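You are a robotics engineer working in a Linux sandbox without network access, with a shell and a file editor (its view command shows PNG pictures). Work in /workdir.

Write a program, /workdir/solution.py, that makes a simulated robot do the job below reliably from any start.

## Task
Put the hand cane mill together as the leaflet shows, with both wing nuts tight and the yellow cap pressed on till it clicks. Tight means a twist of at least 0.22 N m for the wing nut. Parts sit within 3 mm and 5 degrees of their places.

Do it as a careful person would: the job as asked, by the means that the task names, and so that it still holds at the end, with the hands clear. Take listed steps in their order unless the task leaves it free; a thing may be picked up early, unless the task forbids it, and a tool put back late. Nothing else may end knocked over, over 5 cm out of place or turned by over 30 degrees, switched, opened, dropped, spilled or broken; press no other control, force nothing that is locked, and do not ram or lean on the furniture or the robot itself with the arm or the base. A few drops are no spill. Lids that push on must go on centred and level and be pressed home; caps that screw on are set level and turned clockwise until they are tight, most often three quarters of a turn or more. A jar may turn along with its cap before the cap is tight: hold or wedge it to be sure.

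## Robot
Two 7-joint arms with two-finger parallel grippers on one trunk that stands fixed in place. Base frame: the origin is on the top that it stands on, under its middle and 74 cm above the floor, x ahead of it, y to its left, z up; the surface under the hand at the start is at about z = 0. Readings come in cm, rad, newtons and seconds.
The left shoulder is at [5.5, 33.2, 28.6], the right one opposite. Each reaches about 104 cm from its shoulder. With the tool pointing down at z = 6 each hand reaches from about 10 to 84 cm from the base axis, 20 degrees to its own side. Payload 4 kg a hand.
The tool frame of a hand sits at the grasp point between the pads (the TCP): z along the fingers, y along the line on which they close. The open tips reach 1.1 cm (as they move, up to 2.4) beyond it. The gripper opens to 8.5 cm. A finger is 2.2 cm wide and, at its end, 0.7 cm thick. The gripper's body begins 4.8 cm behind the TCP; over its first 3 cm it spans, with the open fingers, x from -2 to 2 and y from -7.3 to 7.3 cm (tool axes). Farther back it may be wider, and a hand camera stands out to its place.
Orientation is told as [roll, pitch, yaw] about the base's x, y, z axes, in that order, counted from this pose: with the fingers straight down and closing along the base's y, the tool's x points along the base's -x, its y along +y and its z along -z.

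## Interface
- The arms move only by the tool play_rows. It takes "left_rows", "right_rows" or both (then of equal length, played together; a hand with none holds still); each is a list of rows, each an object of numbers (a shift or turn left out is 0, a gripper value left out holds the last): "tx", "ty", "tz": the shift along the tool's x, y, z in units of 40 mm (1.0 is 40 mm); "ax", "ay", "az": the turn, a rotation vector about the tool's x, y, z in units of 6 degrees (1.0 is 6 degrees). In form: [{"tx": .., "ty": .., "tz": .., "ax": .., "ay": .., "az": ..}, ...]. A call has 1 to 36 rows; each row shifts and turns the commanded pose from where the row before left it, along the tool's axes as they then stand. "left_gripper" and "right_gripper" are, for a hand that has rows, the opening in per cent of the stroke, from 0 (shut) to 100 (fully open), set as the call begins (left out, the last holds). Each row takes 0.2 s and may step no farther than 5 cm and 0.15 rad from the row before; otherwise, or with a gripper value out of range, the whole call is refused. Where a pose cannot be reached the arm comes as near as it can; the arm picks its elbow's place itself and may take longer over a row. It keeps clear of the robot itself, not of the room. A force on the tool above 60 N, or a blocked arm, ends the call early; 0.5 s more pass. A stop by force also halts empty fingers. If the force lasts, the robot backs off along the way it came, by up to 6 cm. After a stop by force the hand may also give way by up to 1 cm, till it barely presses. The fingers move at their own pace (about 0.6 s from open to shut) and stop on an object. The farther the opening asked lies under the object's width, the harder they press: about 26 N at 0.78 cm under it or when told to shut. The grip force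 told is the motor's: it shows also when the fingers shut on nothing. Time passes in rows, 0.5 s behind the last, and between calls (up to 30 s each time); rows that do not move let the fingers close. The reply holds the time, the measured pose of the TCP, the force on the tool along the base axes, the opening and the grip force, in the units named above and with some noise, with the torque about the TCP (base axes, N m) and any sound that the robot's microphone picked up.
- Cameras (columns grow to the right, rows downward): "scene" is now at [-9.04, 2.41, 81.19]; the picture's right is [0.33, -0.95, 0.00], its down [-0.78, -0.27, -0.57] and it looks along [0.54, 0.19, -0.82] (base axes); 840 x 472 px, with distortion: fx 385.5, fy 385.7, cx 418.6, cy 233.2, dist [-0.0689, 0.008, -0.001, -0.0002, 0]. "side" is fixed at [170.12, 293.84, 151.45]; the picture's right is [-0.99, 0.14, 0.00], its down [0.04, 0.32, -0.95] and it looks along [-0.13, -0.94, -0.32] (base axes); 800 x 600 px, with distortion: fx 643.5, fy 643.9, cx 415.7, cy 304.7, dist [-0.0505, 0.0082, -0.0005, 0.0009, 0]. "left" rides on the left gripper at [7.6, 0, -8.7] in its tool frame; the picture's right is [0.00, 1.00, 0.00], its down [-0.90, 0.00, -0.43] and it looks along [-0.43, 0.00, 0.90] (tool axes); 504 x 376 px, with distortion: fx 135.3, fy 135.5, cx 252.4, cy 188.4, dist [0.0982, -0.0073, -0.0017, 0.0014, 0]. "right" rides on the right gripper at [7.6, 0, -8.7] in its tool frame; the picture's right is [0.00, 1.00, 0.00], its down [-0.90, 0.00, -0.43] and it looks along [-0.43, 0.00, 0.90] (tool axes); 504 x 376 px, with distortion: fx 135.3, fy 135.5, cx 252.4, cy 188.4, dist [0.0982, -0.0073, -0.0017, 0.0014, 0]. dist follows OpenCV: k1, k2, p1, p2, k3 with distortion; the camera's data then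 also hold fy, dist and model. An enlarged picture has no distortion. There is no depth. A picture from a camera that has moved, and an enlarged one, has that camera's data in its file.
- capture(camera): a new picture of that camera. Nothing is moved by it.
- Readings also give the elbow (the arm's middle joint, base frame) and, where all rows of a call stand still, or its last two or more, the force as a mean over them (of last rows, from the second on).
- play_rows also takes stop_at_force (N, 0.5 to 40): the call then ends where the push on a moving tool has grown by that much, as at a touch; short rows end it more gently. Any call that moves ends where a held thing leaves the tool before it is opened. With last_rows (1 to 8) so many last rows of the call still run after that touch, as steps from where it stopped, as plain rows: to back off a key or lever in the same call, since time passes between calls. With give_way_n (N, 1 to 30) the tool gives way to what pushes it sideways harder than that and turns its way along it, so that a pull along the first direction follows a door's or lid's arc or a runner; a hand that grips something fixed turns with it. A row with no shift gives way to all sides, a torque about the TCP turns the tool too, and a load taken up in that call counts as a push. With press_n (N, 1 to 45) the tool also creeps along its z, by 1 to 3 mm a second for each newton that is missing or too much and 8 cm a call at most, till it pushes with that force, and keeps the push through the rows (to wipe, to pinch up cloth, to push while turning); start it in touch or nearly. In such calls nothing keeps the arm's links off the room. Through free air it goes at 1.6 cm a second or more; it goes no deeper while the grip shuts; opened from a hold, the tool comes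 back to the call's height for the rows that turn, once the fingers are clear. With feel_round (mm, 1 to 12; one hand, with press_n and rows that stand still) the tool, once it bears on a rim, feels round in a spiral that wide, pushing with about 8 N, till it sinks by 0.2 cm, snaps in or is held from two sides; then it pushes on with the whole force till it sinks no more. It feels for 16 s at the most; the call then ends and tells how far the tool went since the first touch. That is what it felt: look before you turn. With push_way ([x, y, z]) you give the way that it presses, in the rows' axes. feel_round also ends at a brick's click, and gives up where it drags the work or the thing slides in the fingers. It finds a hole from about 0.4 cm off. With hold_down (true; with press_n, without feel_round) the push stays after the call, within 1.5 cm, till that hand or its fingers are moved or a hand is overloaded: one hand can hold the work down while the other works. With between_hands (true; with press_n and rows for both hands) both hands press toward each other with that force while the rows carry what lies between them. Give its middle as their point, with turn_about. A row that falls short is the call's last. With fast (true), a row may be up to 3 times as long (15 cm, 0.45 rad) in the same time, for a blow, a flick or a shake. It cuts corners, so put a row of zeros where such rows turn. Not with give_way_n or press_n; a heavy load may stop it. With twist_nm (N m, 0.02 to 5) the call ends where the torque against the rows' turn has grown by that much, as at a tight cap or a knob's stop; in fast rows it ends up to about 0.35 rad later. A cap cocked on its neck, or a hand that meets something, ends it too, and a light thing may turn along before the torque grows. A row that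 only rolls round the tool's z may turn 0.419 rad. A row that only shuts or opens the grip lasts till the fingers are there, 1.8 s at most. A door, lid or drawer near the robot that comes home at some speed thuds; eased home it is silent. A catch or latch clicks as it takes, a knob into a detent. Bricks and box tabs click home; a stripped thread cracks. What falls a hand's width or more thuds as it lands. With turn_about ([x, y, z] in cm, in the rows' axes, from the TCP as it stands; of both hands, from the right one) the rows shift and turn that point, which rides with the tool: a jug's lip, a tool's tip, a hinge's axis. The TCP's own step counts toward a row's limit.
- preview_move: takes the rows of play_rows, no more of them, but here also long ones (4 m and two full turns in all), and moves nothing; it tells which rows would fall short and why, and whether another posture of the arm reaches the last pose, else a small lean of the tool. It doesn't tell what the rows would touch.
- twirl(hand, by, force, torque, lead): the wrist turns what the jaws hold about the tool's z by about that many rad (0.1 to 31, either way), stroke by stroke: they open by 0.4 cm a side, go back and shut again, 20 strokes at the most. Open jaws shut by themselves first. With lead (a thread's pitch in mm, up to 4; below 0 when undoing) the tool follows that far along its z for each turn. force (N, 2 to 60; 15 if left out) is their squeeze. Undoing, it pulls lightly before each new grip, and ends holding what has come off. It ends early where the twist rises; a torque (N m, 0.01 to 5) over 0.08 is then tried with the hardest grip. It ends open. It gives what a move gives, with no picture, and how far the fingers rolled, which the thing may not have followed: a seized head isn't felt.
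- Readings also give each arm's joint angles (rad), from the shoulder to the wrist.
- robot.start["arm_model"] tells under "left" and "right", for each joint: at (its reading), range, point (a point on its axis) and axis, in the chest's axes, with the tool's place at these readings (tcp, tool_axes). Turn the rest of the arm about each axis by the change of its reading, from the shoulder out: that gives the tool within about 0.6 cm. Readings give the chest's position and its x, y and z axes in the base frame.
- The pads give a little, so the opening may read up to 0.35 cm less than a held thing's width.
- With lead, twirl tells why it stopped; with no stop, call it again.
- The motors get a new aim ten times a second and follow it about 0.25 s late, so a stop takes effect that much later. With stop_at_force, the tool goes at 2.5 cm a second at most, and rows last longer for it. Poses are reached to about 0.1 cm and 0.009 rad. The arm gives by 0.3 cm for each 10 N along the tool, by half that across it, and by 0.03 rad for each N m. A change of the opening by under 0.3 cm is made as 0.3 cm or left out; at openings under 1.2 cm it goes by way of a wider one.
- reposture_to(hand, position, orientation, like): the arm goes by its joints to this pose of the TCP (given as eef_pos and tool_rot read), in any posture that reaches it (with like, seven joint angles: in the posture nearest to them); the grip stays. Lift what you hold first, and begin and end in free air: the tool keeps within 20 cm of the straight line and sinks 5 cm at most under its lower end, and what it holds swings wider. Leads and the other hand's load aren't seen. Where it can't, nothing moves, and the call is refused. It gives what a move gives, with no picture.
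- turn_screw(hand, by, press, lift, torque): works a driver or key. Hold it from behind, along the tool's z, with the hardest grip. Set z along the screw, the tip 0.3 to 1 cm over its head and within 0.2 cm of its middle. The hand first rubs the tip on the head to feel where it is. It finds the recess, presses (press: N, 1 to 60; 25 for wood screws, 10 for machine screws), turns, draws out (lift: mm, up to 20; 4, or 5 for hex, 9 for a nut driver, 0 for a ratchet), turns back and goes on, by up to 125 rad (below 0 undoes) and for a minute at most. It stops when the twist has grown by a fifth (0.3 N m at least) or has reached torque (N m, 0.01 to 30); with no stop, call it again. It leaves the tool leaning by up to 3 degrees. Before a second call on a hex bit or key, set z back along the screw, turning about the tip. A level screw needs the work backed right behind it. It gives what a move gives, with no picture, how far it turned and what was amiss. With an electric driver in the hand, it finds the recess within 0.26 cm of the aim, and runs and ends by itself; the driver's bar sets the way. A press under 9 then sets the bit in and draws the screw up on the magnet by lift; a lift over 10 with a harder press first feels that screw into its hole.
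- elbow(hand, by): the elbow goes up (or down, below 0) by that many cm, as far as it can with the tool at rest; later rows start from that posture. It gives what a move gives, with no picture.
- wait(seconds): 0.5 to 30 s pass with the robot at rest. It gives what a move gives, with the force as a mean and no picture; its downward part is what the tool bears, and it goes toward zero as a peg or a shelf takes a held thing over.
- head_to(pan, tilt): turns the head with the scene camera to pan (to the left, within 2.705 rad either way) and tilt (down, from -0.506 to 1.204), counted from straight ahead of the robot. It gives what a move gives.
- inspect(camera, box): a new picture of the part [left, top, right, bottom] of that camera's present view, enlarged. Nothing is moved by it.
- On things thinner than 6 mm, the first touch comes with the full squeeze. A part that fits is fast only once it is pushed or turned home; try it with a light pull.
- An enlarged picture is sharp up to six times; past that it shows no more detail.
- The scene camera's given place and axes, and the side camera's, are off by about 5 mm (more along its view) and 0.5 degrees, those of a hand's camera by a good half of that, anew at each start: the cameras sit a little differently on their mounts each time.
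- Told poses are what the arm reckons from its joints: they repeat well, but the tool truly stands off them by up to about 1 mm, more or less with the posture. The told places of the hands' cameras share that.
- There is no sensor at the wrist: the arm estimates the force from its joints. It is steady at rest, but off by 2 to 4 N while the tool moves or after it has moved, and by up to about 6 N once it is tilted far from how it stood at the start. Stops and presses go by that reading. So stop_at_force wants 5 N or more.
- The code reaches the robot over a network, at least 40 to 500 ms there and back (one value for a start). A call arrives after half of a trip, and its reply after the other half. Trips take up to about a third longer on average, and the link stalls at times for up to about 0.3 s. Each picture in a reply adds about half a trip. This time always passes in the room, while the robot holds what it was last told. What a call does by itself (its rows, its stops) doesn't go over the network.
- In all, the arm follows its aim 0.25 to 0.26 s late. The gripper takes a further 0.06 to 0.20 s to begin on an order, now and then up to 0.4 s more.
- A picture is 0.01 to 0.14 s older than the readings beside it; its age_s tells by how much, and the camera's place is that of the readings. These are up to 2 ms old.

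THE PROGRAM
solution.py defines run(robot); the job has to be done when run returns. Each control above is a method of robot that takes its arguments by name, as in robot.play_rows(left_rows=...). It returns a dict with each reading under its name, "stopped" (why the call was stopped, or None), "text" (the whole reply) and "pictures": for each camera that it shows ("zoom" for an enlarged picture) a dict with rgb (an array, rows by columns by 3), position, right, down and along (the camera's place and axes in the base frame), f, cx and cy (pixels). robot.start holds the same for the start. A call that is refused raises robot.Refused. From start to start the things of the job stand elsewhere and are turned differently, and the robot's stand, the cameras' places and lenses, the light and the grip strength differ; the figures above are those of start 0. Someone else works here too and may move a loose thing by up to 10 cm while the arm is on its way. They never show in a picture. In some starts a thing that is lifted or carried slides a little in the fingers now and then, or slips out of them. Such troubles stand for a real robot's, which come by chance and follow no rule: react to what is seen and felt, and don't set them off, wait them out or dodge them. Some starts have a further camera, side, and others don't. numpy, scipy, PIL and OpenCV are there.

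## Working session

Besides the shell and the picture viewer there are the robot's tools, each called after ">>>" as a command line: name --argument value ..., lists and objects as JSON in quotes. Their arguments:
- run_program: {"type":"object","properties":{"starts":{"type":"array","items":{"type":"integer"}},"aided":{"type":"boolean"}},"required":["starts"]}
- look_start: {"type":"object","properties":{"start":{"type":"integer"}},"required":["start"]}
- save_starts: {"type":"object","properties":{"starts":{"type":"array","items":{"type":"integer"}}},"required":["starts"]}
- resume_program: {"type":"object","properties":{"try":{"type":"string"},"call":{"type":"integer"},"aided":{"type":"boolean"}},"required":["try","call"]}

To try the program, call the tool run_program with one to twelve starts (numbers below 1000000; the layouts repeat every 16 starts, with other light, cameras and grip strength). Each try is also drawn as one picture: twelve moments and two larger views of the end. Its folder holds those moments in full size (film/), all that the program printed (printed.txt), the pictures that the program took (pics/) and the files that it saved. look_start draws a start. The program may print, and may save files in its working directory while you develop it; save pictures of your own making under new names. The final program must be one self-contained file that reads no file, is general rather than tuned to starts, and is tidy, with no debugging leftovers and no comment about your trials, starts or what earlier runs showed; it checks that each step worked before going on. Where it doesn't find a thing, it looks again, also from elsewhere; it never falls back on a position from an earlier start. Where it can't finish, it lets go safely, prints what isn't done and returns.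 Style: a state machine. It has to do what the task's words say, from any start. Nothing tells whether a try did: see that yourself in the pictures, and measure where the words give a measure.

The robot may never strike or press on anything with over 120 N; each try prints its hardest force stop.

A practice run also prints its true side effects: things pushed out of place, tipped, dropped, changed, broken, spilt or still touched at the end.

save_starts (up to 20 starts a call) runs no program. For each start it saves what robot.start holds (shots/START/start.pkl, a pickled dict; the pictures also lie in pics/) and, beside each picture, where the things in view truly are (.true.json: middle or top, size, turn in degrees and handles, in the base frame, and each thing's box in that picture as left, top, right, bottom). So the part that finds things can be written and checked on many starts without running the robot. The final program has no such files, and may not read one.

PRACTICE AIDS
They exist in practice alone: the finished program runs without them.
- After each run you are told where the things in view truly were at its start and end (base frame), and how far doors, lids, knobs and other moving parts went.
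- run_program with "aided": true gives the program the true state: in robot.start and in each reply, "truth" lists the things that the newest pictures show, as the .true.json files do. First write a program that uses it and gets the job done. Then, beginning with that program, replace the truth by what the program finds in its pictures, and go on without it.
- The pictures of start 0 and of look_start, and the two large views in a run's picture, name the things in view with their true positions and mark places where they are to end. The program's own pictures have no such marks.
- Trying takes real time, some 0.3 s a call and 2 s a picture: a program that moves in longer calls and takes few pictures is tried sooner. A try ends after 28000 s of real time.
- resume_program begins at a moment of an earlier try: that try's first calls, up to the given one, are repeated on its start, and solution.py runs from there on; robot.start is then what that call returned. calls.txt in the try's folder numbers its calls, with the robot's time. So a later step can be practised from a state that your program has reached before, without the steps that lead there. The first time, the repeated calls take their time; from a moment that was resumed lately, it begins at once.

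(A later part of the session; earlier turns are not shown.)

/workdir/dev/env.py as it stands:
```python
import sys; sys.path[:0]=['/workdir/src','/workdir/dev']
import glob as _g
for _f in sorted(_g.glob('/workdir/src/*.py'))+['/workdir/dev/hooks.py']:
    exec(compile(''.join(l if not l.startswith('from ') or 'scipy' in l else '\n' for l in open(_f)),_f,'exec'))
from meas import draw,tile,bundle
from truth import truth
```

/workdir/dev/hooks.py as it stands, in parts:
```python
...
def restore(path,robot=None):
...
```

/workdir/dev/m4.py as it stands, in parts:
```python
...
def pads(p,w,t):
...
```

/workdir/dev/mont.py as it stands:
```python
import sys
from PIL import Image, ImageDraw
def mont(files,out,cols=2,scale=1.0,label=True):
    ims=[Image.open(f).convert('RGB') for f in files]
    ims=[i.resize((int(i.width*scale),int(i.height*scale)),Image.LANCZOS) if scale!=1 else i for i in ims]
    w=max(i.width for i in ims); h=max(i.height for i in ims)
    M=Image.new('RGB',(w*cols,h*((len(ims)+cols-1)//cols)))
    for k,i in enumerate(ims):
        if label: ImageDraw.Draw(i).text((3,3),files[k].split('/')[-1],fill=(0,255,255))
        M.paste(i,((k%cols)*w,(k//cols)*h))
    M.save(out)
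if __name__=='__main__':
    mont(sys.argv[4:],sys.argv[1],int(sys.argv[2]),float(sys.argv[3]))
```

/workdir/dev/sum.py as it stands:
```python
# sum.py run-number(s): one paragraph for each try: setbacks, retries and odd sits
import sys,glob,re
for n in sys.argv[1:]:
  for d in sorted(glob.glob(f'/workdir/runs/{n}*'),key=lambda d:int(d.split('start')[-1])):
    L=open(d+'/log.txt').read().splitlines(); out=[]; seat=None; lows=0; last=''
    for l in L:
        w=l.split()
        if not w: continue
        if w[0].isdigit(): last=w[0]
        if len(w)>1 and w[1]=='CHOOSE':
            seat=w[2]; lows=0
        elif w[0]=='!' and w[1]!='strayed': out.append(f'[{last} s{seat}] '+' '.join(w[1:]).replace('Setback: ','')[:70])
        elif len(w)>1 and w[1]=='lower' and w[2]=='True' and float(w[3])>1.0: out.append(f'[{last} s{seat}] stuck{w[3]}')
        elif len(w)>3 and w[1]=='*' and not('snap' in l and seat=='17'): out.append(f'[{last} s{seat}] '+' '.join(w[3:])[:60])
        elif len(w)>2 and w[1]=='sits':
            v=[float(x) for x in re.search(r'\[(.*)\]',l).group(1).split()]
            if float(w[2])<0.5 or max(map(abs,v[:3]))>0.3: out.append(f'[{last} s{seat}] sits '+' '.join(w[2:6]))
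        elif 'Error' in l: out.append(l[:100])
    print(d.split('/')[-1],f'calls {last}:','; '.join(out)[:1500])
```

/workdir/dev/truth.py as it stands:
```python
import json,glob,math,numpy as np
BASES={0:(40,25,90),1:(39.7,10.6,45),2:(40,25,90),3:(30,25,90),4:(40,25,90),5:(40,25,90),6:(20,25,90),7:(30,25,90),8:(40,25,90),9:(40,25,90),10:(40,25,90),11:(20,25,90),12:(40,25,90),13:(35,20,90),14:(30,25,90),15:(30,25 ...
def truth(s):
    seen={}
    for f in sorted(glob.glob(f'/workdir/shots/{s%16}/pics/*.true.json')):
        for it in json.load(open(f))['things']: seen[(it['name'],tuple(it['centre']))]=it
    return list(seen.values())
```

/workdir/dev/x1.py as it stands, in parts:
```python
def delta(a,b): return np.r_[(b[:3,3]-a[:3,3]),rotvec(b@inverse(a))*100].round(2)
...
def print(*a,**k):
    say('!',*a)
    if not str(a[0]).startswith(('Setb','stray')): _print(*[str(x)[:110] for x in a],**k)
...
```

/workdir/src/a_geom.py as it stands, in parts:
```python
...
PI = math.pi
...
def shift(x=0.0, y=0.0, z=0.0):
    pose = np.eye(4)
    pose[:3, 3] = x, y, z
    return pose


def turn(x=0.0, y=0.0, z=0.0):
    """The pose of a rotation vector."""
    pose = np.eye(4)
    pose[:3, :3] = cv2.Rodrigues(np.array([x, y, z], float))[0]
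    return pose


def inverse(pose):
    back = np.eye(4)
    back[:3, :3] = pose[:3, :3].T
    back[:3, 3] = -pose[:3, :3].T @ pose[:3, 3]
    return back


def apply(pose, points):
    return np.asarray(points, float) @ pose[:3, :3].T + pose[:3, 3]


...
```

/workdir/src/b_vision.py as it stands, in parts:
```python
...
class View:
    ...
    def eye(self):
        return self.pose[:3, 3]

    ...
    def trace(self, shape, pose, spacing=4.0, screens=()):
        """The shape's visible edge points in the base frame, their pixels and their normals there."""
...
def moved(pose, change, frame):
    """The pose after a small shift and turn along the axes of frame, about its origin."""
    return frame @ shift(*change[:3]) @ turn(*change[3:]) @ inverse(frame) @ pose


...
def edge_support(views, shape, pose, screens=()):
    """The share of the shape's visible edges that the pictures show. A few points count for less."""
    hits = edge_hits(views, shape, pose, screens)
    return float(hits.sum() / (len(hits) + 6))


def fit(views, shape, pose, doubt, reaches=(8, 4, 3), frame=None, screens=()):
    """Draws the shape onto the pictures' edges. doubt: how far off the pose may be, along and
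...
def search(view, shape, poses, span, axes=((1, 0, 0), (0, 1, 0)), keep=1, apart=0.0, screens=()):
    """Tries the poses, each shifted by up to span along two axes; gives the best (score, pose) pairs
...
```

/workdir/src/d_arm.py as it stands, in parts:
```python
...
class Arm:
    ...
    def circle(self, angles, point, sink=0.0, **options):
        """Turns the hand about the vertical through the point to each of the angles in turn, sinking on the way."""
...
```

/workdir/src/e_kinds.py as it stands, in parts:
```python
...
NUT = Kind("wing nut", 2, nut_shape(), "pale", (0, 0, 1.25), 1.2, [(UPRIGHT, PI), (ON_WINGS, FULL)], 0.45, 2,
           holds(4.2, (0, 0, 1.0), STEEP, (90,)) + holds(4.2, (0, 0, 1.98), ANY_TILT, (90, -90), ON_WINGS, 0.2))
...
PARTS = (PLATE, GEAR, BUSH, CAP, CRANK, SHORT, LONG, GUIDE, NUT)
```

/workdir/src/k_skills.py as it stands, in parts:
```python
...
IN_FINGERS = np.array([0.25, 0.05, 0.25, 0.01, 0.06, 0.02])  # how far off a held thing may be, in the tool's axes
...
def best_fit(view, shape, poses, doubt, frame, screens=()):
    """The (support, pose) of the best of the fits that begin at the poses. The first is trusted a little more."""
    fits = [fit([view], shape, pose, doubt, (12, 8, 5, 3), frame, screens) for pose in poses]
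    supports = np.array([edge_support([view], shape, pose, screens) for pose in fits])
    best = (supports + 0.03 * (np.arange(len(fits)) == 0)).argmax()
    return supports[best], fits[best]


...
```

>>> run_program --starts '[0,4,8,10,11,15]'

```text
start 0: the program ran to its end; ended at 1078 s after 440 calls; force stops 0; side effects: none; picture: runs/034_start0/film.png
truly, at the start (base frame, cm): flanged bush middle [50.0, 9.6, 1.3], turned 90.0 degrees; flanged bush middle [52.0, 2.1, 1.3], turned -7.0 degrees; flanged bush middle [61.3, -17.1, 1.3], turned 77.0 degrees; flanged bush middle [59.4, 11.9, 1.3], turned 27.0 degrees; flanged bush middle [56.0, -8.6, 1.3], turned 155.0 degrees; flanged bush middle [54.8, -12.9, 1.3], turned -75.0 degrees; short-shaft roller middle [28.8, 17.4, 7.7], turned -63.0 degrees; gear middle [59.6, 39.8, 1.2], turned 71.0 degrees; long-shaft roller middle [20.5, 19.5, 9.4], turned 99.0 degrees; gear middle [29.5, 37.2, 1.2], turned 6.0 degrees; short-shaft roller middle [43.8, -14.6, 2.6], turned -98.0 degrees; gear middle [35.5, 59.5, 1.2], turned 158.0 degrees; bearing plate middle [51.4, 31.7, 0.7], turned 94.0 degrees; crank middle [53.2, 69.4, 3.9], turned 132.0 degrees; cane guide middle [50.1, 60.0, 4.5], turned 171.0 degrees; wing nut middle [41.2, 44.0, 0.7], turned -136.0 degrees
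truly, at the end (base frame, cm): flanged bush middle [40.0, 30.6, 15.6], turned 139.0 degrees; flanged bush middle [40.1, 25.0, 4.6], turned 7.0 degrees; flanged bush middle [40.0, 30.6, 4.6], turned -68.0 degrees; flanged bush middle [40.0, 19.6, 4.6], turned -157.0 degrees; flanged bush middle [40.1, 25.1, 15.6], turned -158.0 degrees; flanged bush middle [40.1, 19.6, 15.6], turned 7.0 degrees; short-shaft roller middle [40.0, 19.6, 11.5], turned 41.0 degrees; gear middle [59.6, 39.8, 1.2], turned 71.0 degrees; long-shaft roller middle [40.1, 25.0, 13.2], turned 30.0 degrees; gear middle [29.5, 37.2, 1.2], turned 6.0 degrees; short-shaft roller middle [40.0, 30.6, 11.5], turned 0.0 degrees; gear middle [35.5, 59.5, 1.2], turned 158.0 degrees; bearing plate middle [40.1, 25.0, 14.9], turned 90.0 degrees; crank middle [53.2, 69.4, 3.9], turned 132.0 degrees; cane guide middle [44.5, 22.3, 7.7], turned 91.0 degrees; wing nut middle [40.3, 43.8, 0.8], turned -138.0 degrees
Not fitted: wing nut, wing nut, gear, gear, gear, crank, cap

start 4: the program ran to its end; ended at 1092 s after 486 calls; force stops 0; side effects: none; picture: runs/034_start4/film.png
truly, at the start (base frame, cm): flanged bush middle [60.8, -3.6, 1.3], turned 84.0 degrees; flanged bush middle [31.2, 11.9, 1.3], turned 48.0 degrees; flanged bush middle [46.4, -20.6, 1.3], turned 160.0 degrees; flanged bush middle [47.3, -7.0, 1.3], turned -171.0 degrees; flanged bush middle [53.6, -4.0, 1.3], turned -99.0 degrees; flanged bush middle [58.6, -11.1, 1.3], turned -158.0 degrees; short-shaft roller middle [37.4, -23.2, 2.6], turned 72.0 degrees; gear middle [24.9, 39.1, 1.2], turned -91.0 degrees; long-shaft roller middle [38.2, 7.3, 9.4], turned 168.0 degrees; gear middle [42.3, 67.4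, 1.2], turned 88.0 degrees; short-shaft roller middle [53.8, 4.6, 7.7], turned -151.0 degrees; gear middle [29.4, 53.5, 1.2], turned 156.0 degrees; bearing plate middle [57.7, 30.3, 0.7], turned 88.0 degrees; crank middle [26.4, 69.6, 3.9], turned 53.0 degrees; cane guide middle [51.1, 64.9, 4.5], turned 104.0 degrees; wing nut middle [41.0, 56.0, 0.7], turned -173.0 degrees
truly, at the end (base frame, cm): flanged bush middle [40.0, 25.0, 15.6], turned -67.0 degrees; flanged bush middle [40.0, 30.6, 15.6], turned -145.0 degrees; flanged bush middle [40.0, 30.5, 4.6], turned 67.0 degrees; flanged bush middle [40.0, 19.5, 4.6], turned 13.0 degrees; flanged bush middle [40.0, 19.5, 15.6], turned -128.0 degrees; short-shaft roller middle [40.0, 30.5, 11.5], turned 32.0 degrees; gear middle [24.9, 39.1, 1.2], turned -91.0 degrees; long-shaft roller middle [40.0, 25.0, 13.2], turned -151.0 degrees; gear middle [42.3, 67.4, 1.2], turned 88.0 degrees; short-shaft roller middle [40.0, 19.5, 11.5], turned -59.0 degrees; gear middle [29.4, 53.5, 1.2], turned 156.0 degrees; bearing plate middle [40.0, 25.1, 14.9], turned 90.0 degrees; crank middle [26.4, 69.6, 3.9], turned 53.0 degrees; cane guide middle [44.5, 22.2, 7.7], turned -90.0 degrees; wing nut middle [40.0, 12.5, 16.9], turned 129.0 degrees; wing nut middle [48.9, 38.9, 0.8], turned 75.0 degrees
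Not fitted: wing nut, gear, gear, gear, crank, cap

start 8: the program ran to its end; ended at 1892 s after 763 calls; force stops 0; side effects: none; picture: runs/034_start8/film.png
truly, at the start (base frame, cm): flanged bush middle [44.2, 8.4, 1.3], turned 131.0 degrees; flanged bush middle [57.0, 6.7, 1.3], turned -16.0 degrees; flanged bush middle [44.0, -18.4, 1.3], turned -79.0 degrees; flanged bush middle [19.7, 21.2, 1.3], turned -118.0 degrees; flanged bush middle [57.4, -26.0, 1.3], turned -153.0 degrees; flanged bush middle [34.1, -30.0, 1.3], turned 95.0 degrees; short-shaft roller middle [30.5, 13.1, 2.6], turned 6.0 degrees; gear middle [45.9, 59.8, 1.2], turned 82.0 degrees; long-shaft roller middle [28.1, 26.0, 9.4], turned -109.0 degrees; gear middle [15.6, 34.4, 1.2], turned -93.0 degrees; short-shaft roller middle [50.7, -7.9, 7.7], turned 138.0 degrees; gear middle [37.0, 62.0, 1.2], turned 42.0 degrees; bearing plate middle [54.4, 25.0, 0.7], turned 92.0 degrees; crank middle [60.7, 70.3, 3.9], turned -104.0 degrees; cane guide middle [34.9, 53.9, 4.5], turned 98.0 degrees; wing nut middle [57.1, 43.3, 0.7], turned -28.0 degrees
truly, at the end (base frame, cm): flanged bush middle [40.1, 19.5, 4.6], turned 158.0 degrees; flanged bush middle [40.0, 25.0, 4.6], turned 7.0 degrees; flanged bush middle [40.0, 25.0, 15.6], turned 114.0 degrees; flanged bush middle [40.0, 30.5, 15.6], turned 19.0 degrees; flanged bush middle [39.9, 30.5, 4.6], turned 168.0 degrees; flanged bush middle [40.1, 19.5, 15.6], turned -175.0 degrees; short-shaft roller middle [39.9, 30.5, 11.5], turned -64.0 degrees; gear middle [45.9, 59.8, 1.2], turned 82.0 degrees; long-shaft roller middle [40.0, 25.0, 13.2], turned -180.0 degrees; gear middle [15.6, 34.4, 1.2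], turned -93.0 degrees; short-shaft roller middle [40.1, 19.5, 11.5], turned -119.0 degrees; gear middle [37.0, 62.0, 1.2], turned 42.0 degrees; bearing plate middle [40.1, 25.1, 14.9], turned 90.0 degrees; crank middle [60.7, 70.3, 3.9], turned -104.0 degrees; cane guide middle [44.5, 22.3, 7.7], turned 91.0 degrees; wing nut middle [50.6, -7.3, 0.8], turned 178.0 degrees
Not fitted: wing nut, wing nut, gear, gear, gear, crank, cap

start 10: the program ran to its end; ended at 707 s after 299 calls; force stops 0; side effects: none; picture: runs/034_start10/film.png
truly, at the start (base frame, cm): flanged bush middle [53.6, -13.0, 1.3], turned 103.0 degrees; flanged bush middle [54.2, 23.8, 1.3], turned 172.0 degrees; flanged bush middle [47.5, -23.7, 1.3], turned 90.0 degrees; flanged bush middle [33.9, -26.7, 1.3], turned 131.0 degrees; flanged bush middle [58.5, -3.9, 1.3], turned -67.0 degrees; flanged bush middle [60.9, -16.2, 1.3], turned 54.0 degrees; short-shaft roller middle [46.1, -8.9, 7.7], turned -5.0 degrees; gear middle [48.3, 62.6, 1.2], turned -24.0 degrees; long-shaft roller middle [51.0, 1.8, 9.4], turned -8.0 degrees; gear middle [47.8, 44.2, 1.2], turned 76.0 degrees; short-shaft roller middle [50.7, 11.5, 7.7], turned 47.0 degrees; gear middle [57.9, 40.8, 1.2], turned 49.0 degrees; bearing plate middle [22.1, 23.7, 0.7], turned -119.0 degrees; crank middle [31.6, 47.2, 3.9], turned -177.0 degrees; cane guide middle [61.1, 66.7, 4.5], turned -104.0 degrees; wing nut middle [43.3, 51.3, 0.7], turned 9.0 degrees
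truly, at the end (base frame, cm): flanged bush middle [57.6, -21.3, 1.5], turned 99.0 degrees; flanged bush middle [54.2, 23.8, 1.3], turned 172.0 degrees; flanged bush middle [40.0, 19.5, 4.6], turned 81.0 degrees; flanged bush middle [40.0, 30.6, 4.6], turned 66.0 degrees; flanged bush middle [40.0, 25.0, 4.6], turned -64.0 degrees; flanged bush middle [40.1, 25.0, 15.6], turned 68.0 degrees; short-shaft roller middle [40.1, 30.6, 11.5], turned 74.0 degrees; gear middle [48.3, 62.6, 1.2], turned -24.0 degrees; long-shaft roller middle [40.1, 25.0, 13.2], turned 60.0 degrees; gear middle [47.8, 44.2, 1.2], turned 76.0 degrees; short-shaft roller middle [40.0, 19.6, 11.5], turned 121.0 degrees; gear middle [57.9, 40.8, 1.2], turned 49.0 degrees; bearing plate middle [40.0, 25.0, 14.9], turned 90.0 degrees; crank middle [31.6, 47.2, 3.9], turned -177.0 degrees; cane guide middle [44.5, 22.2, 7.7], turned 90.0 degrees; wing nut middle [43.3, 51.3, 0.7], turned 9.0 degrees
Not fitted: bush, bush, wing nut, wing nut, gear, gear, gear, crank, cap

start 11: the program ran to its end; ended at 785 s after 414 calls; force stops 0; side effects: trapiche bush5 on the floor; trapiche plate on the floor; picture: runs/034_start11/film.png
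truly, at the start (base frame, cm): flanged bush middle [40.8, -15.5, 1.3], turned -111.0 degrees; flanged bush middle [30.8, 32.7, 1.3], turned -104.0 degrees; flanged bush middle [36.4, -7.6, 1.3], turned 23.0 degrees; flanged bush middle [37.3, -21.1, 1.3], turned 5.0 degrees; flanged bush middle [40.1, 7.6, 1.3], turned -146.0 degrees; flanged bush middle [26.7, 7.7, 1.3], turned -75.0 degrees; short-shaft roller middle [25.2, -18.5, 2.6], turned 75.0 degrees; gear middle [37.0, 49.1, 1.2], turned 165.0 degrees; long-shaft roller middle [31.7, -7.9, 2.6], turned -126.0 degrees; gear middle [20.0, 63.7, 1.2], turned 154.0 degrees; short-shaft roller middle [6.7, 18.5, 7.7], turned -147.0 degrees; gear middle [24.5, 79.5, 1.2], turned 175.0 degrees; bearing plate middle [36.5, 25.0, 0.7], turned 90.0 degrees; crank middle [20.6, 46.6, 3.9], turned -68.0 degrees; cane guide middle [9.8, 65.7, 4.5], turned 159.0 degrees; wing nut middle [28.4, 45.9, 0.7], turned -78.0 degrees
truly, at the end (base frame, cm): 
Not fitted: plate, bush, bush, bush, wing nut, wing nut, gear, gear, gear, crank, cap

start 15: the program ran to its end; ended at 288 s after 107 calls; force stops 0; side effects: none; picture: runs/034_start15/film.png
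truly, at the start (base frame, cm): flanged bush middle [48.2, -14.5, 1.3], turned 11.0 degrees; flanged bush middle [21.1, 18.5, 1.3], turned -120.0 degrees; flanged bush middle [51.7, -2.4, 1.3], turned -50.0 degrees; flanged bush middle [39.7, -23.3, 1.3], turned 46.0 degrees; flanged bush middle [37.1, 6.6, 1.3], turned -61.0 degrees; flanged bush middle [41.8, 15.0, 1.3], turned -85.0 degrees; short-shaft roller middle [40.3, -10.8, 7.7], turned 62.0 degrees; gear middle [43.5, 55.7, 1.2], turned -152.0 degrees; long-shaft roller middle [12.0, -23.4, 9.4], turned 66.0 degrees; gear middle [18.0, 35.2, 1.2], turned -135.0 degrees; short-shaft roller middle [12.2, 23.8, 7.7], turned -105.0 degrees; gear middle [17.7, 52.6, 1.2], turned 129.0 degrees; bearing plate middle [48.8, 26.7, 0.7], turned 91.0 degrees; crank middle [22.3, 68.1, 3.9], turned 105.0 degrees; cane guide middle [43.1, 72.2, 4.5], turned -156.0 degrees; wing nut middle [33.8, 66.8, 0.7], turned 43.0 degrees
truly, at the end (base frame, cm): flanged bush middle [30.0, 30.6, 4.6], turned 19.0 degrees; flanged bush middle [21.1, 18.5, 1.3], turned -120.0 degrees; flanged bush middle [30.1, 25.0, 4.6], turned -16.0 degrees; flanged bush middle [39.7, -23.3, 1.3], turned 46.0 degrees; flanged bush middle [37.1, 6.6, 1.3], turned -61.0 degrees; flanged bush middle [30.0, 19.5, 4.6], turned 50.0 degrees; short-shaft roller middle [40.3, -10.8, 7.7], turned 62.0 degrees; gear middle [43.5, 55.7, 1.2], turned -152.0 degrees; long-shaft roller middle [12.0, -23.4, 9.4], turned 66.0 degrees; gear middle [18.0, 35.2, 1.2], turned -135.0 degrees; short-shaft roller middle [12.2, 23.8, 7.7], turned -105.0 degrees; gear middle [17.7, 52.6, 1.2], turned 129.0 degrees; bearing plate middle [48.8, 26.7, 0.7], turned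 91.0 degrees; crank middle [22.3, 68.1, 3.9], turned 105.0 degrees; cane guide middle [43.1, 72.2, 4.5], turned -156.0 degrees; wing nut middle [33.8, 66.8, 0.7], turned 43.0 degrees
Not fitted: cane guide, long roller, short roller, short roller, plate, bush, bush, bush, wing nut, wing nut,
```

```bash
cd /workdir; python3 dev/sum.py 034
```

```text
034_start0 calls 439: [56 s0] the wing nut is not where it was; [116 s3] stuck1.40; [166 s6] stuck1.66; [173 s6] stuck1.62; [177 s6] stuck1.64; [180 s6] stuck1.63; [186 s6] stuck1.62; [190 s6] stuck1.61; [195 s6] stuck1.62; [200 s6] stuck1.60; [207 s6] stuck1.64; [213 s6] stuck1.65; [216 s6] stuck1.64; [221 s6] stuck1.66; [225 s6] stuck1.66; [228 s6] stuck1.65; [232 s6] stuck1.72; [236 s6] stuck1.72; [236 s6] the short roller does not go in; [255 s6] stuck1.92; [296 s7] stuck1.27; [303 s7] stuck2.67; [306 s7] stuck2.67; [309 s7] stuck2.68; [315 s7] stuck1.27; [318 s7] stuck1.28; [359 s9] stuck1.40; [369 s10] the bush is not where it was; [391 s11] the wing nut is not where it was; [395 s11] the wing nut is not where it was; [399 s11] the wing nut is not where it was; [403 s11] the wing nut is not where it was; [407 s11] the wing nut is not where it was; [411 s11] the wing nut is not where it was; [415 s11] the wing nut is not where it was; [419 s11] the wing nut is not where it was; [423 s11] the wing nut is not where it was; [427 s11] the wing nut is not where it was; [431 s11] the wing nut is not where it was; [435 s11] the wing nut is not where it was; [439 s11] the wing nut is not where it was; [439 s11] Not fitted: wing nut, wing nut, gear, gear, gear, crank, cap
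034_start4 calls 485: [45 s0] the wing nut is not where it was; [51 s0] the wing nut is not where it was; [57 s0] the wing nut is not where it was; [61 s0] the wing nut is not where it was; [67 s0] the wing nut is not where it was; [71 s0] the wing nut is not where it was; [77 s0] the wing nut is not where it was; [81 s0] the wing nut is not where it was; [87 s0] the wing nut is not where it was; [93 s0] the wing nut is not where it was; [158 s3] stuck1.36; [165 s3] stuck1.35; [168 s3] stuck1.35; [171 s3] stuck1.35; [174 s3] stuck1.35; [178 s3] stuck1.35; [413 s11] sits 0.73 [.14 -.22 .43; [415 s12] the wing nut is not where it was; [421 s12] the wing nut is not where it was; [427 s12] the wing nut is not where it was; [433 s12] the wing nut is not where it was; [439 s12] the wing nut is not where it was; [443 s12] the wing nut is not where it was; [449 s12] the wing nut is not where it was; [455 s12] the wing nut is not where it was; [461 s12] the wing nut is not where it was; [467 s12] the wing nut is not where it was; [473 s12] the wing nut is not where it was; [479 s12] the wing nut is not where it was; [485 s12] the wing nut is not where it was; [485 s12] Not fitted: wing nut, gear, gear, gear, crank, cap
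034_start8 calls 762: [343 s11] sits 0.72 [-.05 -.17 .56; [343 s11] the wing nut sits too high; [349 s11] stopped in row 4 (right hand): the held thing left the tool;; [349 s11] the wing nut is not in the fingers; [440 s11] stuck1.29; [444 s11] stuck1.58; [448 s11] stuck1.55; [454 s11] stuck1.59; [457 s11] stuck1.53; [460 s11] stuck1.46; [463 s11] stuck1.41; [467 s11] stuck1.75; [473 s11] heard: thud; [473 s11] the wing nut is not on its stud; [477 s11] stopped in row 3 (left hand): the held thing left the tool; ; [477 s11] the left arm did not get there (stopped in row 3 (left hand): the held; [544 s11] the wing nut is not where it was; [598 s11] the wing nut is not where it was; [654 s11] the wing nut is not where it was; [708 s11] the wing nut is not where it was; [762 s11] the wing nut is not where it was; [762 s11] Not fitted: wing nut, wing nut, gear, gear, gear, crank, cap
034_start10 calls 298: [94 s3] stuck1.32; [99 s3] stuck1.35; [104 s3] stuck1.35; [107 s3] stuck1.34; [113 s3] stuck1.33; [116 s3] stuck1.32; [119 s3] stuck1.33; [161 s6] stopped in row 4 (left hand): the held thing left the tool; ; [161 s6] the short roller is not in the fingers; [201 s7] stuck2.61; [207 s7] stuck2.77; [210 s7] stuck2.79; [213 s7] stuck2.79; [216 s7] stuck1.38; [226 s8] the bush is not where it was; [250 s9] the bush is not where it was; [254 s9] the bush is not where it was; [258 s9] the bush is not where it was; [262 s9] the bush is not where it was; [266 s9] the bush is not where it was; [270 s9] the bush is not where it was; [274 s9] the bush is not where it was; [278 s9] the bush is not where it was; [282 s9] the bush is not where it was; [286 s9] the bush is not where it was; [290 s9] the bush is not where it was; [294 s9] the bush is not where it was; [298 s9] the bush is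 not where it was; [298 s9] Not fitted: bush, bush, wing nut, wing nut, gear, gear, gear, crank, c
034_start11 calls 413: [42 s0] stopped in row 5 (right hand): the held thing left the tool;; [42 s0] the bush is not in the fingers; [103 s4] that is not the long roller; [117 s4] stuck1.77; [148 s6] stuck1.82; [152 s6] stuck1.84; [155 s6] stuck1.82; [161 s6] stuck1.86; [165 s6] stuck1.86; [171 s6] stuck1.87; [176 s6] stuck1.86; [183 s6] stuck1.91; [187 s6] stuck1.93; [190 s6] stuck1.95; [193 s6] stuck1.95; [199 s6] stuck1.98; [205 s6] stuck1.93; [208 s6] stuck1.93; [212 s6] stuck1.81; [217 s6] stuck1.83; [217 s6] the short roller does not go in; [237 s6] stuck2.00; [244 s6] stuck1.69; [247 s6] stuck1.71; [250 s6] stuck1.71; [253 s6] stuck1.71; [256 s6] stuck1.70; [262 s6] stuck1.73; [266 s6] stuck1.80; [273 s6] stuck1.88; [278 s6] stuck1.88; [281 s6] stuck1.92; [284 s6] stuck1.92; [287 s6] stuck1.93; [293 s6] stuck1.91; [300 s6] stuck1.96; [304 s6] the short roller does not go in; [326 s6] stuck1.70; [330 s6] stuck2.28; [363 s7] heard: thud, thud, thud; [363 s7] stopped in row 12 (left hand): the held thing left the tool;; [363 s7] the left arm did not get there (stopped in row 12 (left hand): the hel; [364 s7] heard: thud, thud, thud, thud; [413 s7] Not fitted: plate, bush, bush, bush, wing nut, wing nut, gear, gear, g
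034_start15 calls 105: [60 s1] the bush is not where it was; [91 s3] the left arm did not get there (None); [94 s3] the left arm did not get there (None); [95 s3] the left arm did not get there (None); [96 s3] the left arm did not get there (None); [97 s3] the left arm did not get there (None); [98 s3] the left arm did not get there (None); [99 s3] the left arm did not get there (None); [100 s3] the left arm did not get there (None); [101 s3] the left arm did not get there (None); [102 s3] the left arm did not get there (None); [103 s3] the left arm did not get there (None); [104 s3] the left arm did not get there (None); [105 s3] the left arm did not get there (None); [105 s3] Not fitted: cane guide, long roller, short roller, short roller, plate
```

```bash
cd /workdir/runs && grep -E "^(39[01]|39[45]) " 034_start0/log.txt | cut -c1-170; grep -E "^(4[45]|41[45]) " 034_start4/log.txt | cut -c1-170; grep -E "^(226|25[04]) " 034_start10/log.txt | cut -c1-170; grep -E "^(544) " 034_start8/log.txt | cut -c1-170; grep -E "^(60) " 034_start15/log.txt | cut -c1-170; grep -E "^(369) " 034_start0/log.txt | cut -c1-170;  python3 ../dev/mont.py /tmp/m.png 4 0.5 034_start0/391_sight.jpg 034_start4/045_sight.jpg 034_start4/415_sight.jpg 034_start10/226_sight.jpg 034_start10/254_sight.jpg 034_start8/544_sight.jpg 034_start15/060_sight.jpg 034_start0/369_sight.jpg
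```

```text
391 sight 0.27 [-.36 .14 -.00 -.00 .00 -12.8]
395 sight 0.29 [-.05 .31 -.00 .00 .00 15.0]
45 sight 0.07 [-1.4 .98 -.00 .00 -.00 8.1]
415 sight 0.42 [.13 .48 -.00 -.00 -.00 -25.3]
226 sight 0.01 [.07 -.05 -.00 .00 -.00 -.00]
250 sight 0.25 [.12 -.04 .00 -.00 -.00 -.00]
254 sight 0.26 [.09 -.01 .00 .00 -.00 -.00]
544 sight 0.30 [-.11 -.17 -.00 -.00 .00 21.8]
60 sight 0.07 [-.19 -.02 .00 .00 .00 .00]
369 sight 0.11 [-1.4 .64 -.00 -.00 -.00 .00]
```

View /tmp/m.png

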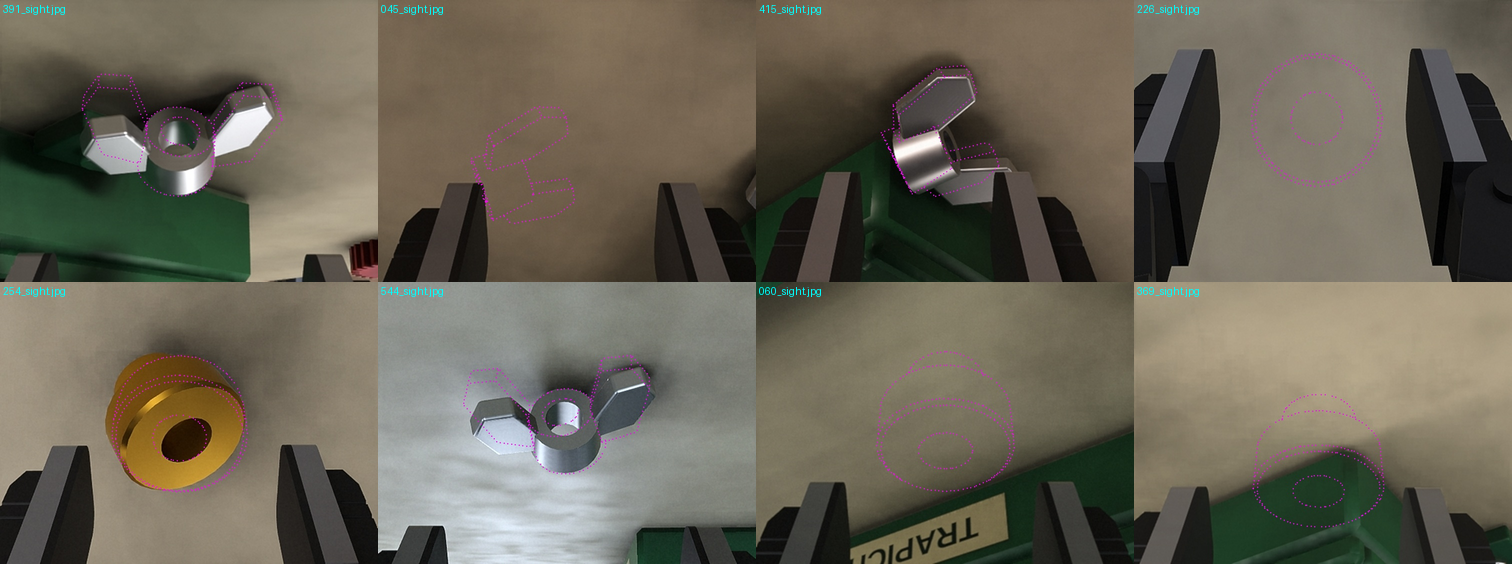

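```bash
cd /workdir/runs && sed -n 3,24p 034_start0/log.txt | cut -c1-150; echo; sed -n 3,14p 034_start4/log.txt | cut -c1-150; cd ..; cat > dev/t_free.py <<'EOF'
# t_free.py run/NNN_sight.pkl ... : free fit of the logged thing
exec(open('/workdir/dev/env.py').read())
ims=[]
for f in sys.argv[1:]:
    view,items=restore('/workdir/runs/'+f); shape,pose=items[0]
    kind=[k for k in PARTS if k.shape is shape][0]; mid=shift(*apply(pose,kind.middle))
    tilts=[(0,0)]+[(a*math.cos(b),a*math.sin(b)) for a in (0.25,0.5,0.8) for b in np.arange(12)*PI/6]
    poses=[moved(pose,(0,0,0,x,y,z),mid) for x,y in tilts for z in ((0,-.3,.3) if kind is NUT else (0,))]
    poses=[shift(z=-apply(p,kind.corners)[:,2].min())@p for p in poses]
    c=[p for _,p in search(view,shape,poses,1.2,keep=12)]
    s,p=best_fit(view,shape,c,np.array([.5,.5,.2,.15,.15,.15]),mid)
    print(f,round(s,2),'up in own frame',p[2,:3].round(3),'lowest',apply(p,kind.corners)[:,2].min().round(2),'mid',apply(p,kind.middle))
    im=view.rgb.copy()
    for u,v in view.trace(shape,p,4.0)[1]: cv2.circle(im,(int(round(u)),int(round(v))),1,(255,0,255),-1)
    ims.append(im[...,::-1])
cv2.imwrite('/tmp/m.png',cv2.resize(np.hstack(ims),None,fx=.7,fy=.7))
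EOF
python3 dev/t_free.py 034_start0/391_sight.pkl 034_start4/415_sight.pkl 034_start8/544_sight.pkl 034_start10/254_sight.pkl
```

```text
39 CHOOSE 0 bush 8.36 ('plate', '[51.4 31.7 .70]', 'left', True, 20, 0, 0) 137.10
42 sight 0.95 [.01 .01 -.00 -.00 -.00 -.36]
43 down [.03 -.02 .07 .19 .20 -.03]
48 sight 0.96 [.10 .01 -.00 -.00 -.00 -.03]
48 CHOOSE 0 bush 12.12 ('wing nut', '[41.2 44.0 .68]', 'left', True, 20, 1, 1) 164.10
50 sight 0.75 [.02 -.08 .00 .00 -.00 3.7]
51 down [.04 .03 .05 .22 -.35 .41]
56 sight 0.02 [-.02 -.13 -.00 -.00 .00 -3.1]
! Setback: the wing nut is not where it was
58 seek 0.00 [33.4 48.5 .00] []
58 CHOOSE 0 bush 0.00 ('bush', '[52.0 2.1 1.5]', 'right', False, 0, 0, None) 194.30
61 sight 0.92 [-.02 -.03 .00 .00 .00 -.00]
62 down [.00 .02 .01 -.10 .00 -.02]
65 check 0.91 [-.01 -.00 -.02 -.35 -.20 -.25] 3.16 -2.50
67 check 0.94 [.05 -.00 .04 .17 -.09 .15] 2.94 -1.20
67 aim 0.93 [-.02 -.01 -.03 -.00 .00 -.05]
68 line 1 [-.01 .04 .04 .10 -.20 -.17]
69 lower True 0.09
72 sits 0.92 [.03 .03 .12 -.18 -.16 .63]
72 CHOOSE 1 bush 0.24 ('bush', '[59.4 12.0 1.5]', 'left', False, 20, 0, None) 226.70
76 sight 0.83 [.02 -.03 -.00 -.00 .00 -.00]
77 down [-.02 .03 .04 -.01 .00 -.52]

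37 CHOOSE 0 bush 18.12 ('wing nut', '[49.5 37.2 .68]', 'left', True, 20, 1, 1) 114.50
39 sight 0.73 [-.19 -.12 .00 .00 -.00 1.5]
40 down [-.05 -.04 -.07 .18 .04 .02]
45 sight 0.07 [-1.4 .98 -.00 .00 -.00 8.1]
! Setback: the wing nut is not where it was
49 seek 0.00 [49.6 46.2 .00] []
49 CHOOSE 0 bush 17.25 ('wing nut', '[48.9 39.0 .68]', 'left', True, 20, 1, 1) 142.30
51 sight 0.39 [-.10 .29 -.00 .00 -.00 -5.3]
! Setback: the wing nut is not where it was
55 seek 0.00 [48.9 39.0 .00] []
55 CHOOSE 0 bush 17.76 ('wing nut', '[48.6 39.1 .68]', 'left', True, 20, 1, 1) 157.60
57 sight 0.38 [.16 .40 -.00 -.00 -.00 -26.0]
034_start0/391_sight.pkl 0.67 up in own frame [ 0.226  0.97  -0.09 ] lowest 0.01 mid [40.318 43.675  0.777]
034_start4/415_sight.pkl 0.8 up in own frame [-0.212  0.974 -0.082] lowest 0.08 mid [48.958 39.022  0.857]
034_start8/544_sight.pkl 0.64 up in own frame [ 0.23   0.969 -0.09 ] lowest 0.06 mid [50.555 -7.22   0.819]
034_start10/254_sight.pkl 0.93 up in own frame [ 0.271 -0.336  0.902] lowest -0.06 mid [ 57.656 -21.184   1.683]
```

View /tmp/m.png

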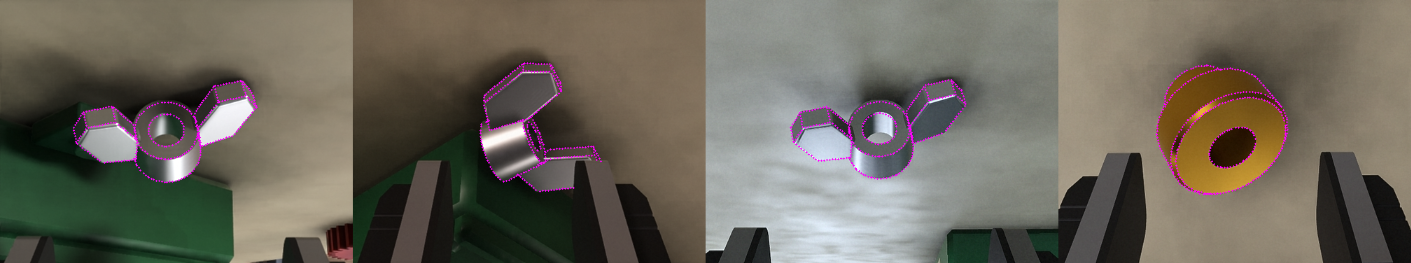

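```bash
cd /workdir/runs && grep -E "^(8[7-9]|9[0-9]|10[0-9]|11[0-9]|12[0-4]) " 034_start10/log.txt | cut -c1-130 | grep -v "check\|line" ; echo; grep -E "^(19[0-9]|20[0-9]|21[0-9]|22[0-4]) " 034_start10/log.txt | cut -c1-130;  ls 034_start10/*aim.jpg | tr '\n' ' ' | sed 's/034_start10.//g'; ls 034_start0/1[56]*.jpg | tr '\n' ' '
```

```text
91 aim 0.81 [-.06 .04 .04 -.00 .00 -.09]
94 lower True 1.32
96 aim 0.78 [-.07 .04 .00 -.00 .00 -.10]
99 lower True 1.35
104 lower True 1.35
107 lower True 1.34
113 lower True 1.33
116 lower True 1.32
119 lower True 1.33
121 aim 0.79 [-.06 .03 .01 -.00 .00 -.07]

190 check 0.93 [-.00 -.00 .00 -.11 .01 .10] 4.40 -3.40
190 aim 0.71 [.11 -.07 -.01 -.00 .00 -.20]
194 line 3 [-.07 -.01 -.09 -.33 .10 .08]
195 lower True 0.78
197 check 0.92 [-.13 .01 .07 -.20 9.1 .39] 4.40 -5.40
197 aim 0.77 [.07 .20 -.01 -.00 -.00 .18]
200 line 3 [-.03 .04 .05 .32 -.19 .02]
201 lower True 2.61
206 line 3 [.04 .05 -.00 .32 -.19 .02]
207 lower True 2.77
209 line 1 [-.04 -.00 .09 .22 -.20 .02]
210 lower True 2.79
212 line 1 [.01 .02 .03 .32 -.19 .02]
213 lower True 2.79
215 line 1 [-.01 -.01 .01 .32 -.19 .02]
216 lower True 1.38
218 line 1 [-.03 -.01 -.07 .32 -.19 .02]
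219 lower False -0.02
222 sits 0.89 [-.03 -.29 .13 -1.1 1.1 -.83]
222 CHOOSE 8 bush 1.57 ('bush', '[53.7 -13.0 1.5]', 'left', False, 40, 0, None) 453.70
042_aim.jpg 061_aim.jpg 074_aim.jpg 091_aim.jpg 096_aim.jpg 121_aim.jpg 138_aim.jpg 151_aim.jpg 171_aim.jpg 187_aim.jpg 190_aim.jpg 197_aim.jpg 239_aim.jpg 242_aim.jpg 034_start0/152_sits.jpg 034_start0/156_sight.jpg 034_start0/160_check.jpg 034_start0/163_aim.jpg 034_start0/163_check.jpg 034_start0/168_aim.jpg 034_start0/168_check.jpg 
```

```bash
cd /workdir/runs && grep -E "^(18[0-9]) " 034_start10/log.txt | cut -c1-130; grep -E "^(15[2-9]|16[0-9]|17[0-3]) " 034_start0/log.txt | cut -c1-130;  python3 ../dev/mont.py /tmp/m.png 3 0.62 034_start10/091_aim.jpg 034_start10/190_aim.jpg 034_start10/197_aim.jpg 034_start0/163_aim.jpg 034_start0/168_aim.jpg 034_start0/050_sight.jpg
```

```text
181 sight 0.97 [-.07 -.03 -.00 .00 -.00 .02]
182 down [-.07 -.00 -.00 -.08 .26 .27]
185 check 0.95 [.05 -.07 .02 .20 .44 -.14] 4.40 -6.70
187 check 0.93 [.01 -.01 -.03 -.18 -.03 .09] 4.40 -4.60
187 aim 0.00 [.00 .00 .00 -.00 .00 .00]
188 line 1 [.01 -.03 .06 -.32 -.04 -.06]
189 lower False 4.01
152 sits 0.75 [.01 .02 -.03 -.29 .28 -2.3]
152 CHOOSE 6 short roller 6.23 ('short roller', '[43.9 -14.7 2.5]', 'left', False, 25, 1, 0) 419.70
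156 sight 0.63 [-.01 .16 .00 .00 .00 -1.3]
156 longness short roller -15.81
157 down [.01 .04 .07 .24 .33 .36]
160 check 0.57 [-.51 .11 1.8 -.76 -3.2 -1.1] 5.08 -5.90
163 check 0.60 [-.01 -.05 .08 .64 3.1 -.88] 5.08 -6.80
163 aim 0.91 [-.15 -.02 -.06 -.00 -.00 .21]
165 line 2 [-.01 .00 -.01 -.19 .65 -.19]
166 lower True 1.66
168 check 0.54 [-.03 .01 -.00 -.15 .72 1.3] 5.08 -7.20
168 aim 0.92 [-.16 -.02 -.01 -.00 -.00 .08]
172 line 3 [-.00 .02 .01 -.68 -.70 -.36]
173 lower True 1.62
```

View /tmp/m.png

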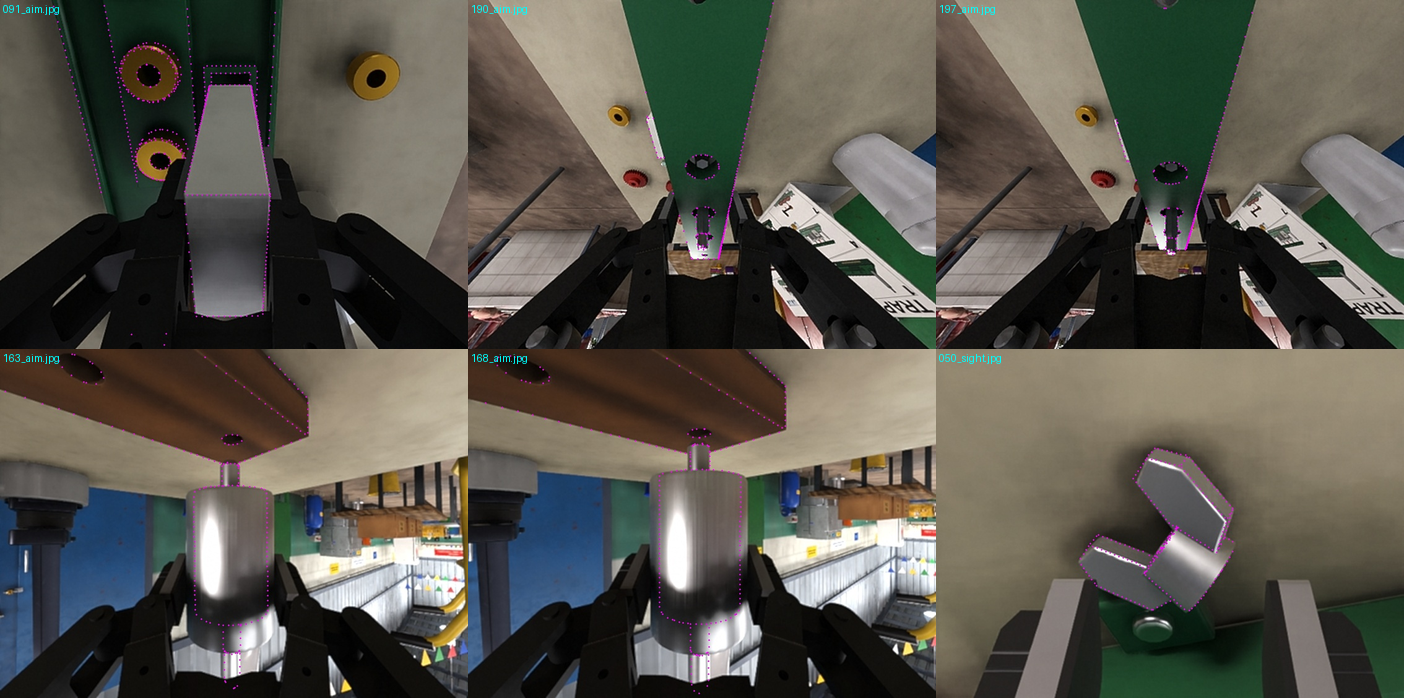

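```bash
cd /workdir/runs && for d in 034_start*; do echo $d; awk '/CHOOSE/{k=$4" "$5; n=0} /check/{n++; if(k~/cane|roller/ && n<=3 && k!=last || n>1 && n<=3 && k~/cane|roller/) print "   ",k,$0; }' $d/log.txt | cut -c1-100 | awk '$1=="cane" || $0~/ 5\.[0-9][0-9] -?[0-9.]+$/' | head -9; done; cd ..; cat > /tmp/t.py <<'EOF'
exec(open('/workdir/dev/env.py').read())
view,items=restore('/workdir/runs/034_start0/160_check.pkl'); shape,found=items[0]
tool=view.screens[0][1]; pads=tool@shift(z=1.2)
d=shift(-.51,.11,1.8)@turn(-.0076,-.032,-.011); prior=pads@inverse(d)@inverse(pads)@found
print(edge_support([view],shape,prior),edge_support([view],shape,found))
p=fit([view],shape,prior,IN_FINGERS,(12,8,5,3),pads); print(edge_support([view],shape,p),delta(np.eye(4),inverse(pads)@p@inverse(prior)@pads))
ims=[]
for q in (prior,p,found):
    im=view.rgb.copy()
    for u,v in view.trace(shape,q,4.0)[1]: cv2.circle(im,(int(round(u)),int(round(v))),1,(255,0,255),-1)
    ims.append(im[...,::-1])
cv2.imwrite('/tmp/m.png',np.hstack(ims))
EOF
python3 /tmp/t.py
```

```text
034_start0
    cane guide 112 check 0.91 [-.08 -.02 .08 -.53 1.6 .32] 2.20 -0.90
    cane guide 114 check 0.96 [.05 -.01 -.00 .44 -.81 -.47] 2.20 -1.10
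    cane guide 118 check 0.97 [-.01 .00 -.00 -.05 .49 -.10] 2.20 -1.20
    short roller 160 check 0.57 [-.51 .11 1.8 -.76 -3.2 -1.1] 5.08 -5.90
    short roller 163 check 0.60 [-.01 -.05 .08 .64 3.1 -.88] 5.08 -6.80
    short roller 168 check 0.54 [-.03 .01 -.00 -.15 .72 1.3] 5.08 -7.20
    short roller 250 check 0.59 [-.01 .06 .00 .08 -.02 .07] 5.08 -5.20
    short roller 252 check 0.58 [.05 -.11 .14 -.23 12.7 1.6] 5.08 -6.30
    short roller 257 check 0.60 [.03 .06 -.23 .40 -17.1 -1.8] 5.08 -7.80
034_start10
    cane guide 88 check 0.93 [-.07 .01 .04 .21 .44 -.02] 2.20 -0.60
    cane guide 91 check 0.92 [.02 .02 .01 -.14 .10 .20] 2.20 0.30
    cane guide 96 check 0.93 [-.01 .00 -.00 .06 .54 -.13] 2.20 -0.90
034_start11
    cane guide 93 check 0.85 [-.06 .06 .08 -.12 1.0 -.41] 4.99 -2.10
    cane guide 95 check 0.93 [.06 -.02 -.02 -.11 -.84 -.12] 4.99 -1.40
    long roller 111 check 0.61 [.03 -.03 -.08 -.11 -2.9 -.14] 5.07 -7.30
    long roller 113 check 0.45 [.18 -.04 1.2 -.27 16.5 1.3] 5.07 -8.10
    long roller 119 check 0.47 [.71 .04 -.93 .31 -17.9 -1.1] 5.07 -8.20
    short roller 144 check 0.58 [.09 -.05 -.05 -.13 3.9 -.51] 5.07 -5.70
    short roller 146 check 0.68 [.12 .00 .13 .14 12.3 -1.0] 5.07 -4.80
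    short roller 150 check 0.68 [-.06 .02 .06 .05 -1.4 -1.2] 5.07 -5.30
    short roller 232 check 0.58 [-.03 -.08 -.02 .24 -.69 -1.9] 5.12 -5.40
034_start15
034_start4
    cane guide 151 check 0.97 [-.11 -.03 .13 -.10 .61 .12] 2.21 -1.00
    cane guide 153 check 0.96 [.02 .01 -.01 .07 -.00 -.29] 2.21 -1.30
    cane guide 160 check 0.96 [-.00 .00 -.00 .41 .30 .09] 2.21 -0.50
    short roller 219 check 0.64 [-.05 -.01 .05 .67 .19 .33] 5.08 -5.70
    short roller 221 check 0.66 [-.00 .00 -.01 .01 .02 .16] 5.08 -6.20
034_start8
    cane guide 111 check 0.96 [-.01 .02 .14 -.21 .54 -.12] 2.20 -2.10
    cane guide 113 check 0.97 [.02 -.00 -.02 -.02 .20 .06] 2.20 -1.60
    short roller 156 check 0.59 [.00 -.01 -.06 -.21 -2.9 1.7] 5.08 -5.70
    short roller 158 check 0.66 [.03 -.04 .00 .52 1.8 -2.8] 5.08 -6.00
0.4051100060308055 0.5735121548637336Traceback (most recent call last):
  File "/tmp/t.py", line 6, in <module>
    p=fit([view],shape,prior,IN_FINGERS,(12,8,5,3),pads); print(edge_support([view],shape,p),delta(np.eye(4),inverse(pads)@p@inverse(prior)@pads))
                                                                                             ^^^^^
NameError: name 'delta' is not defined
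```

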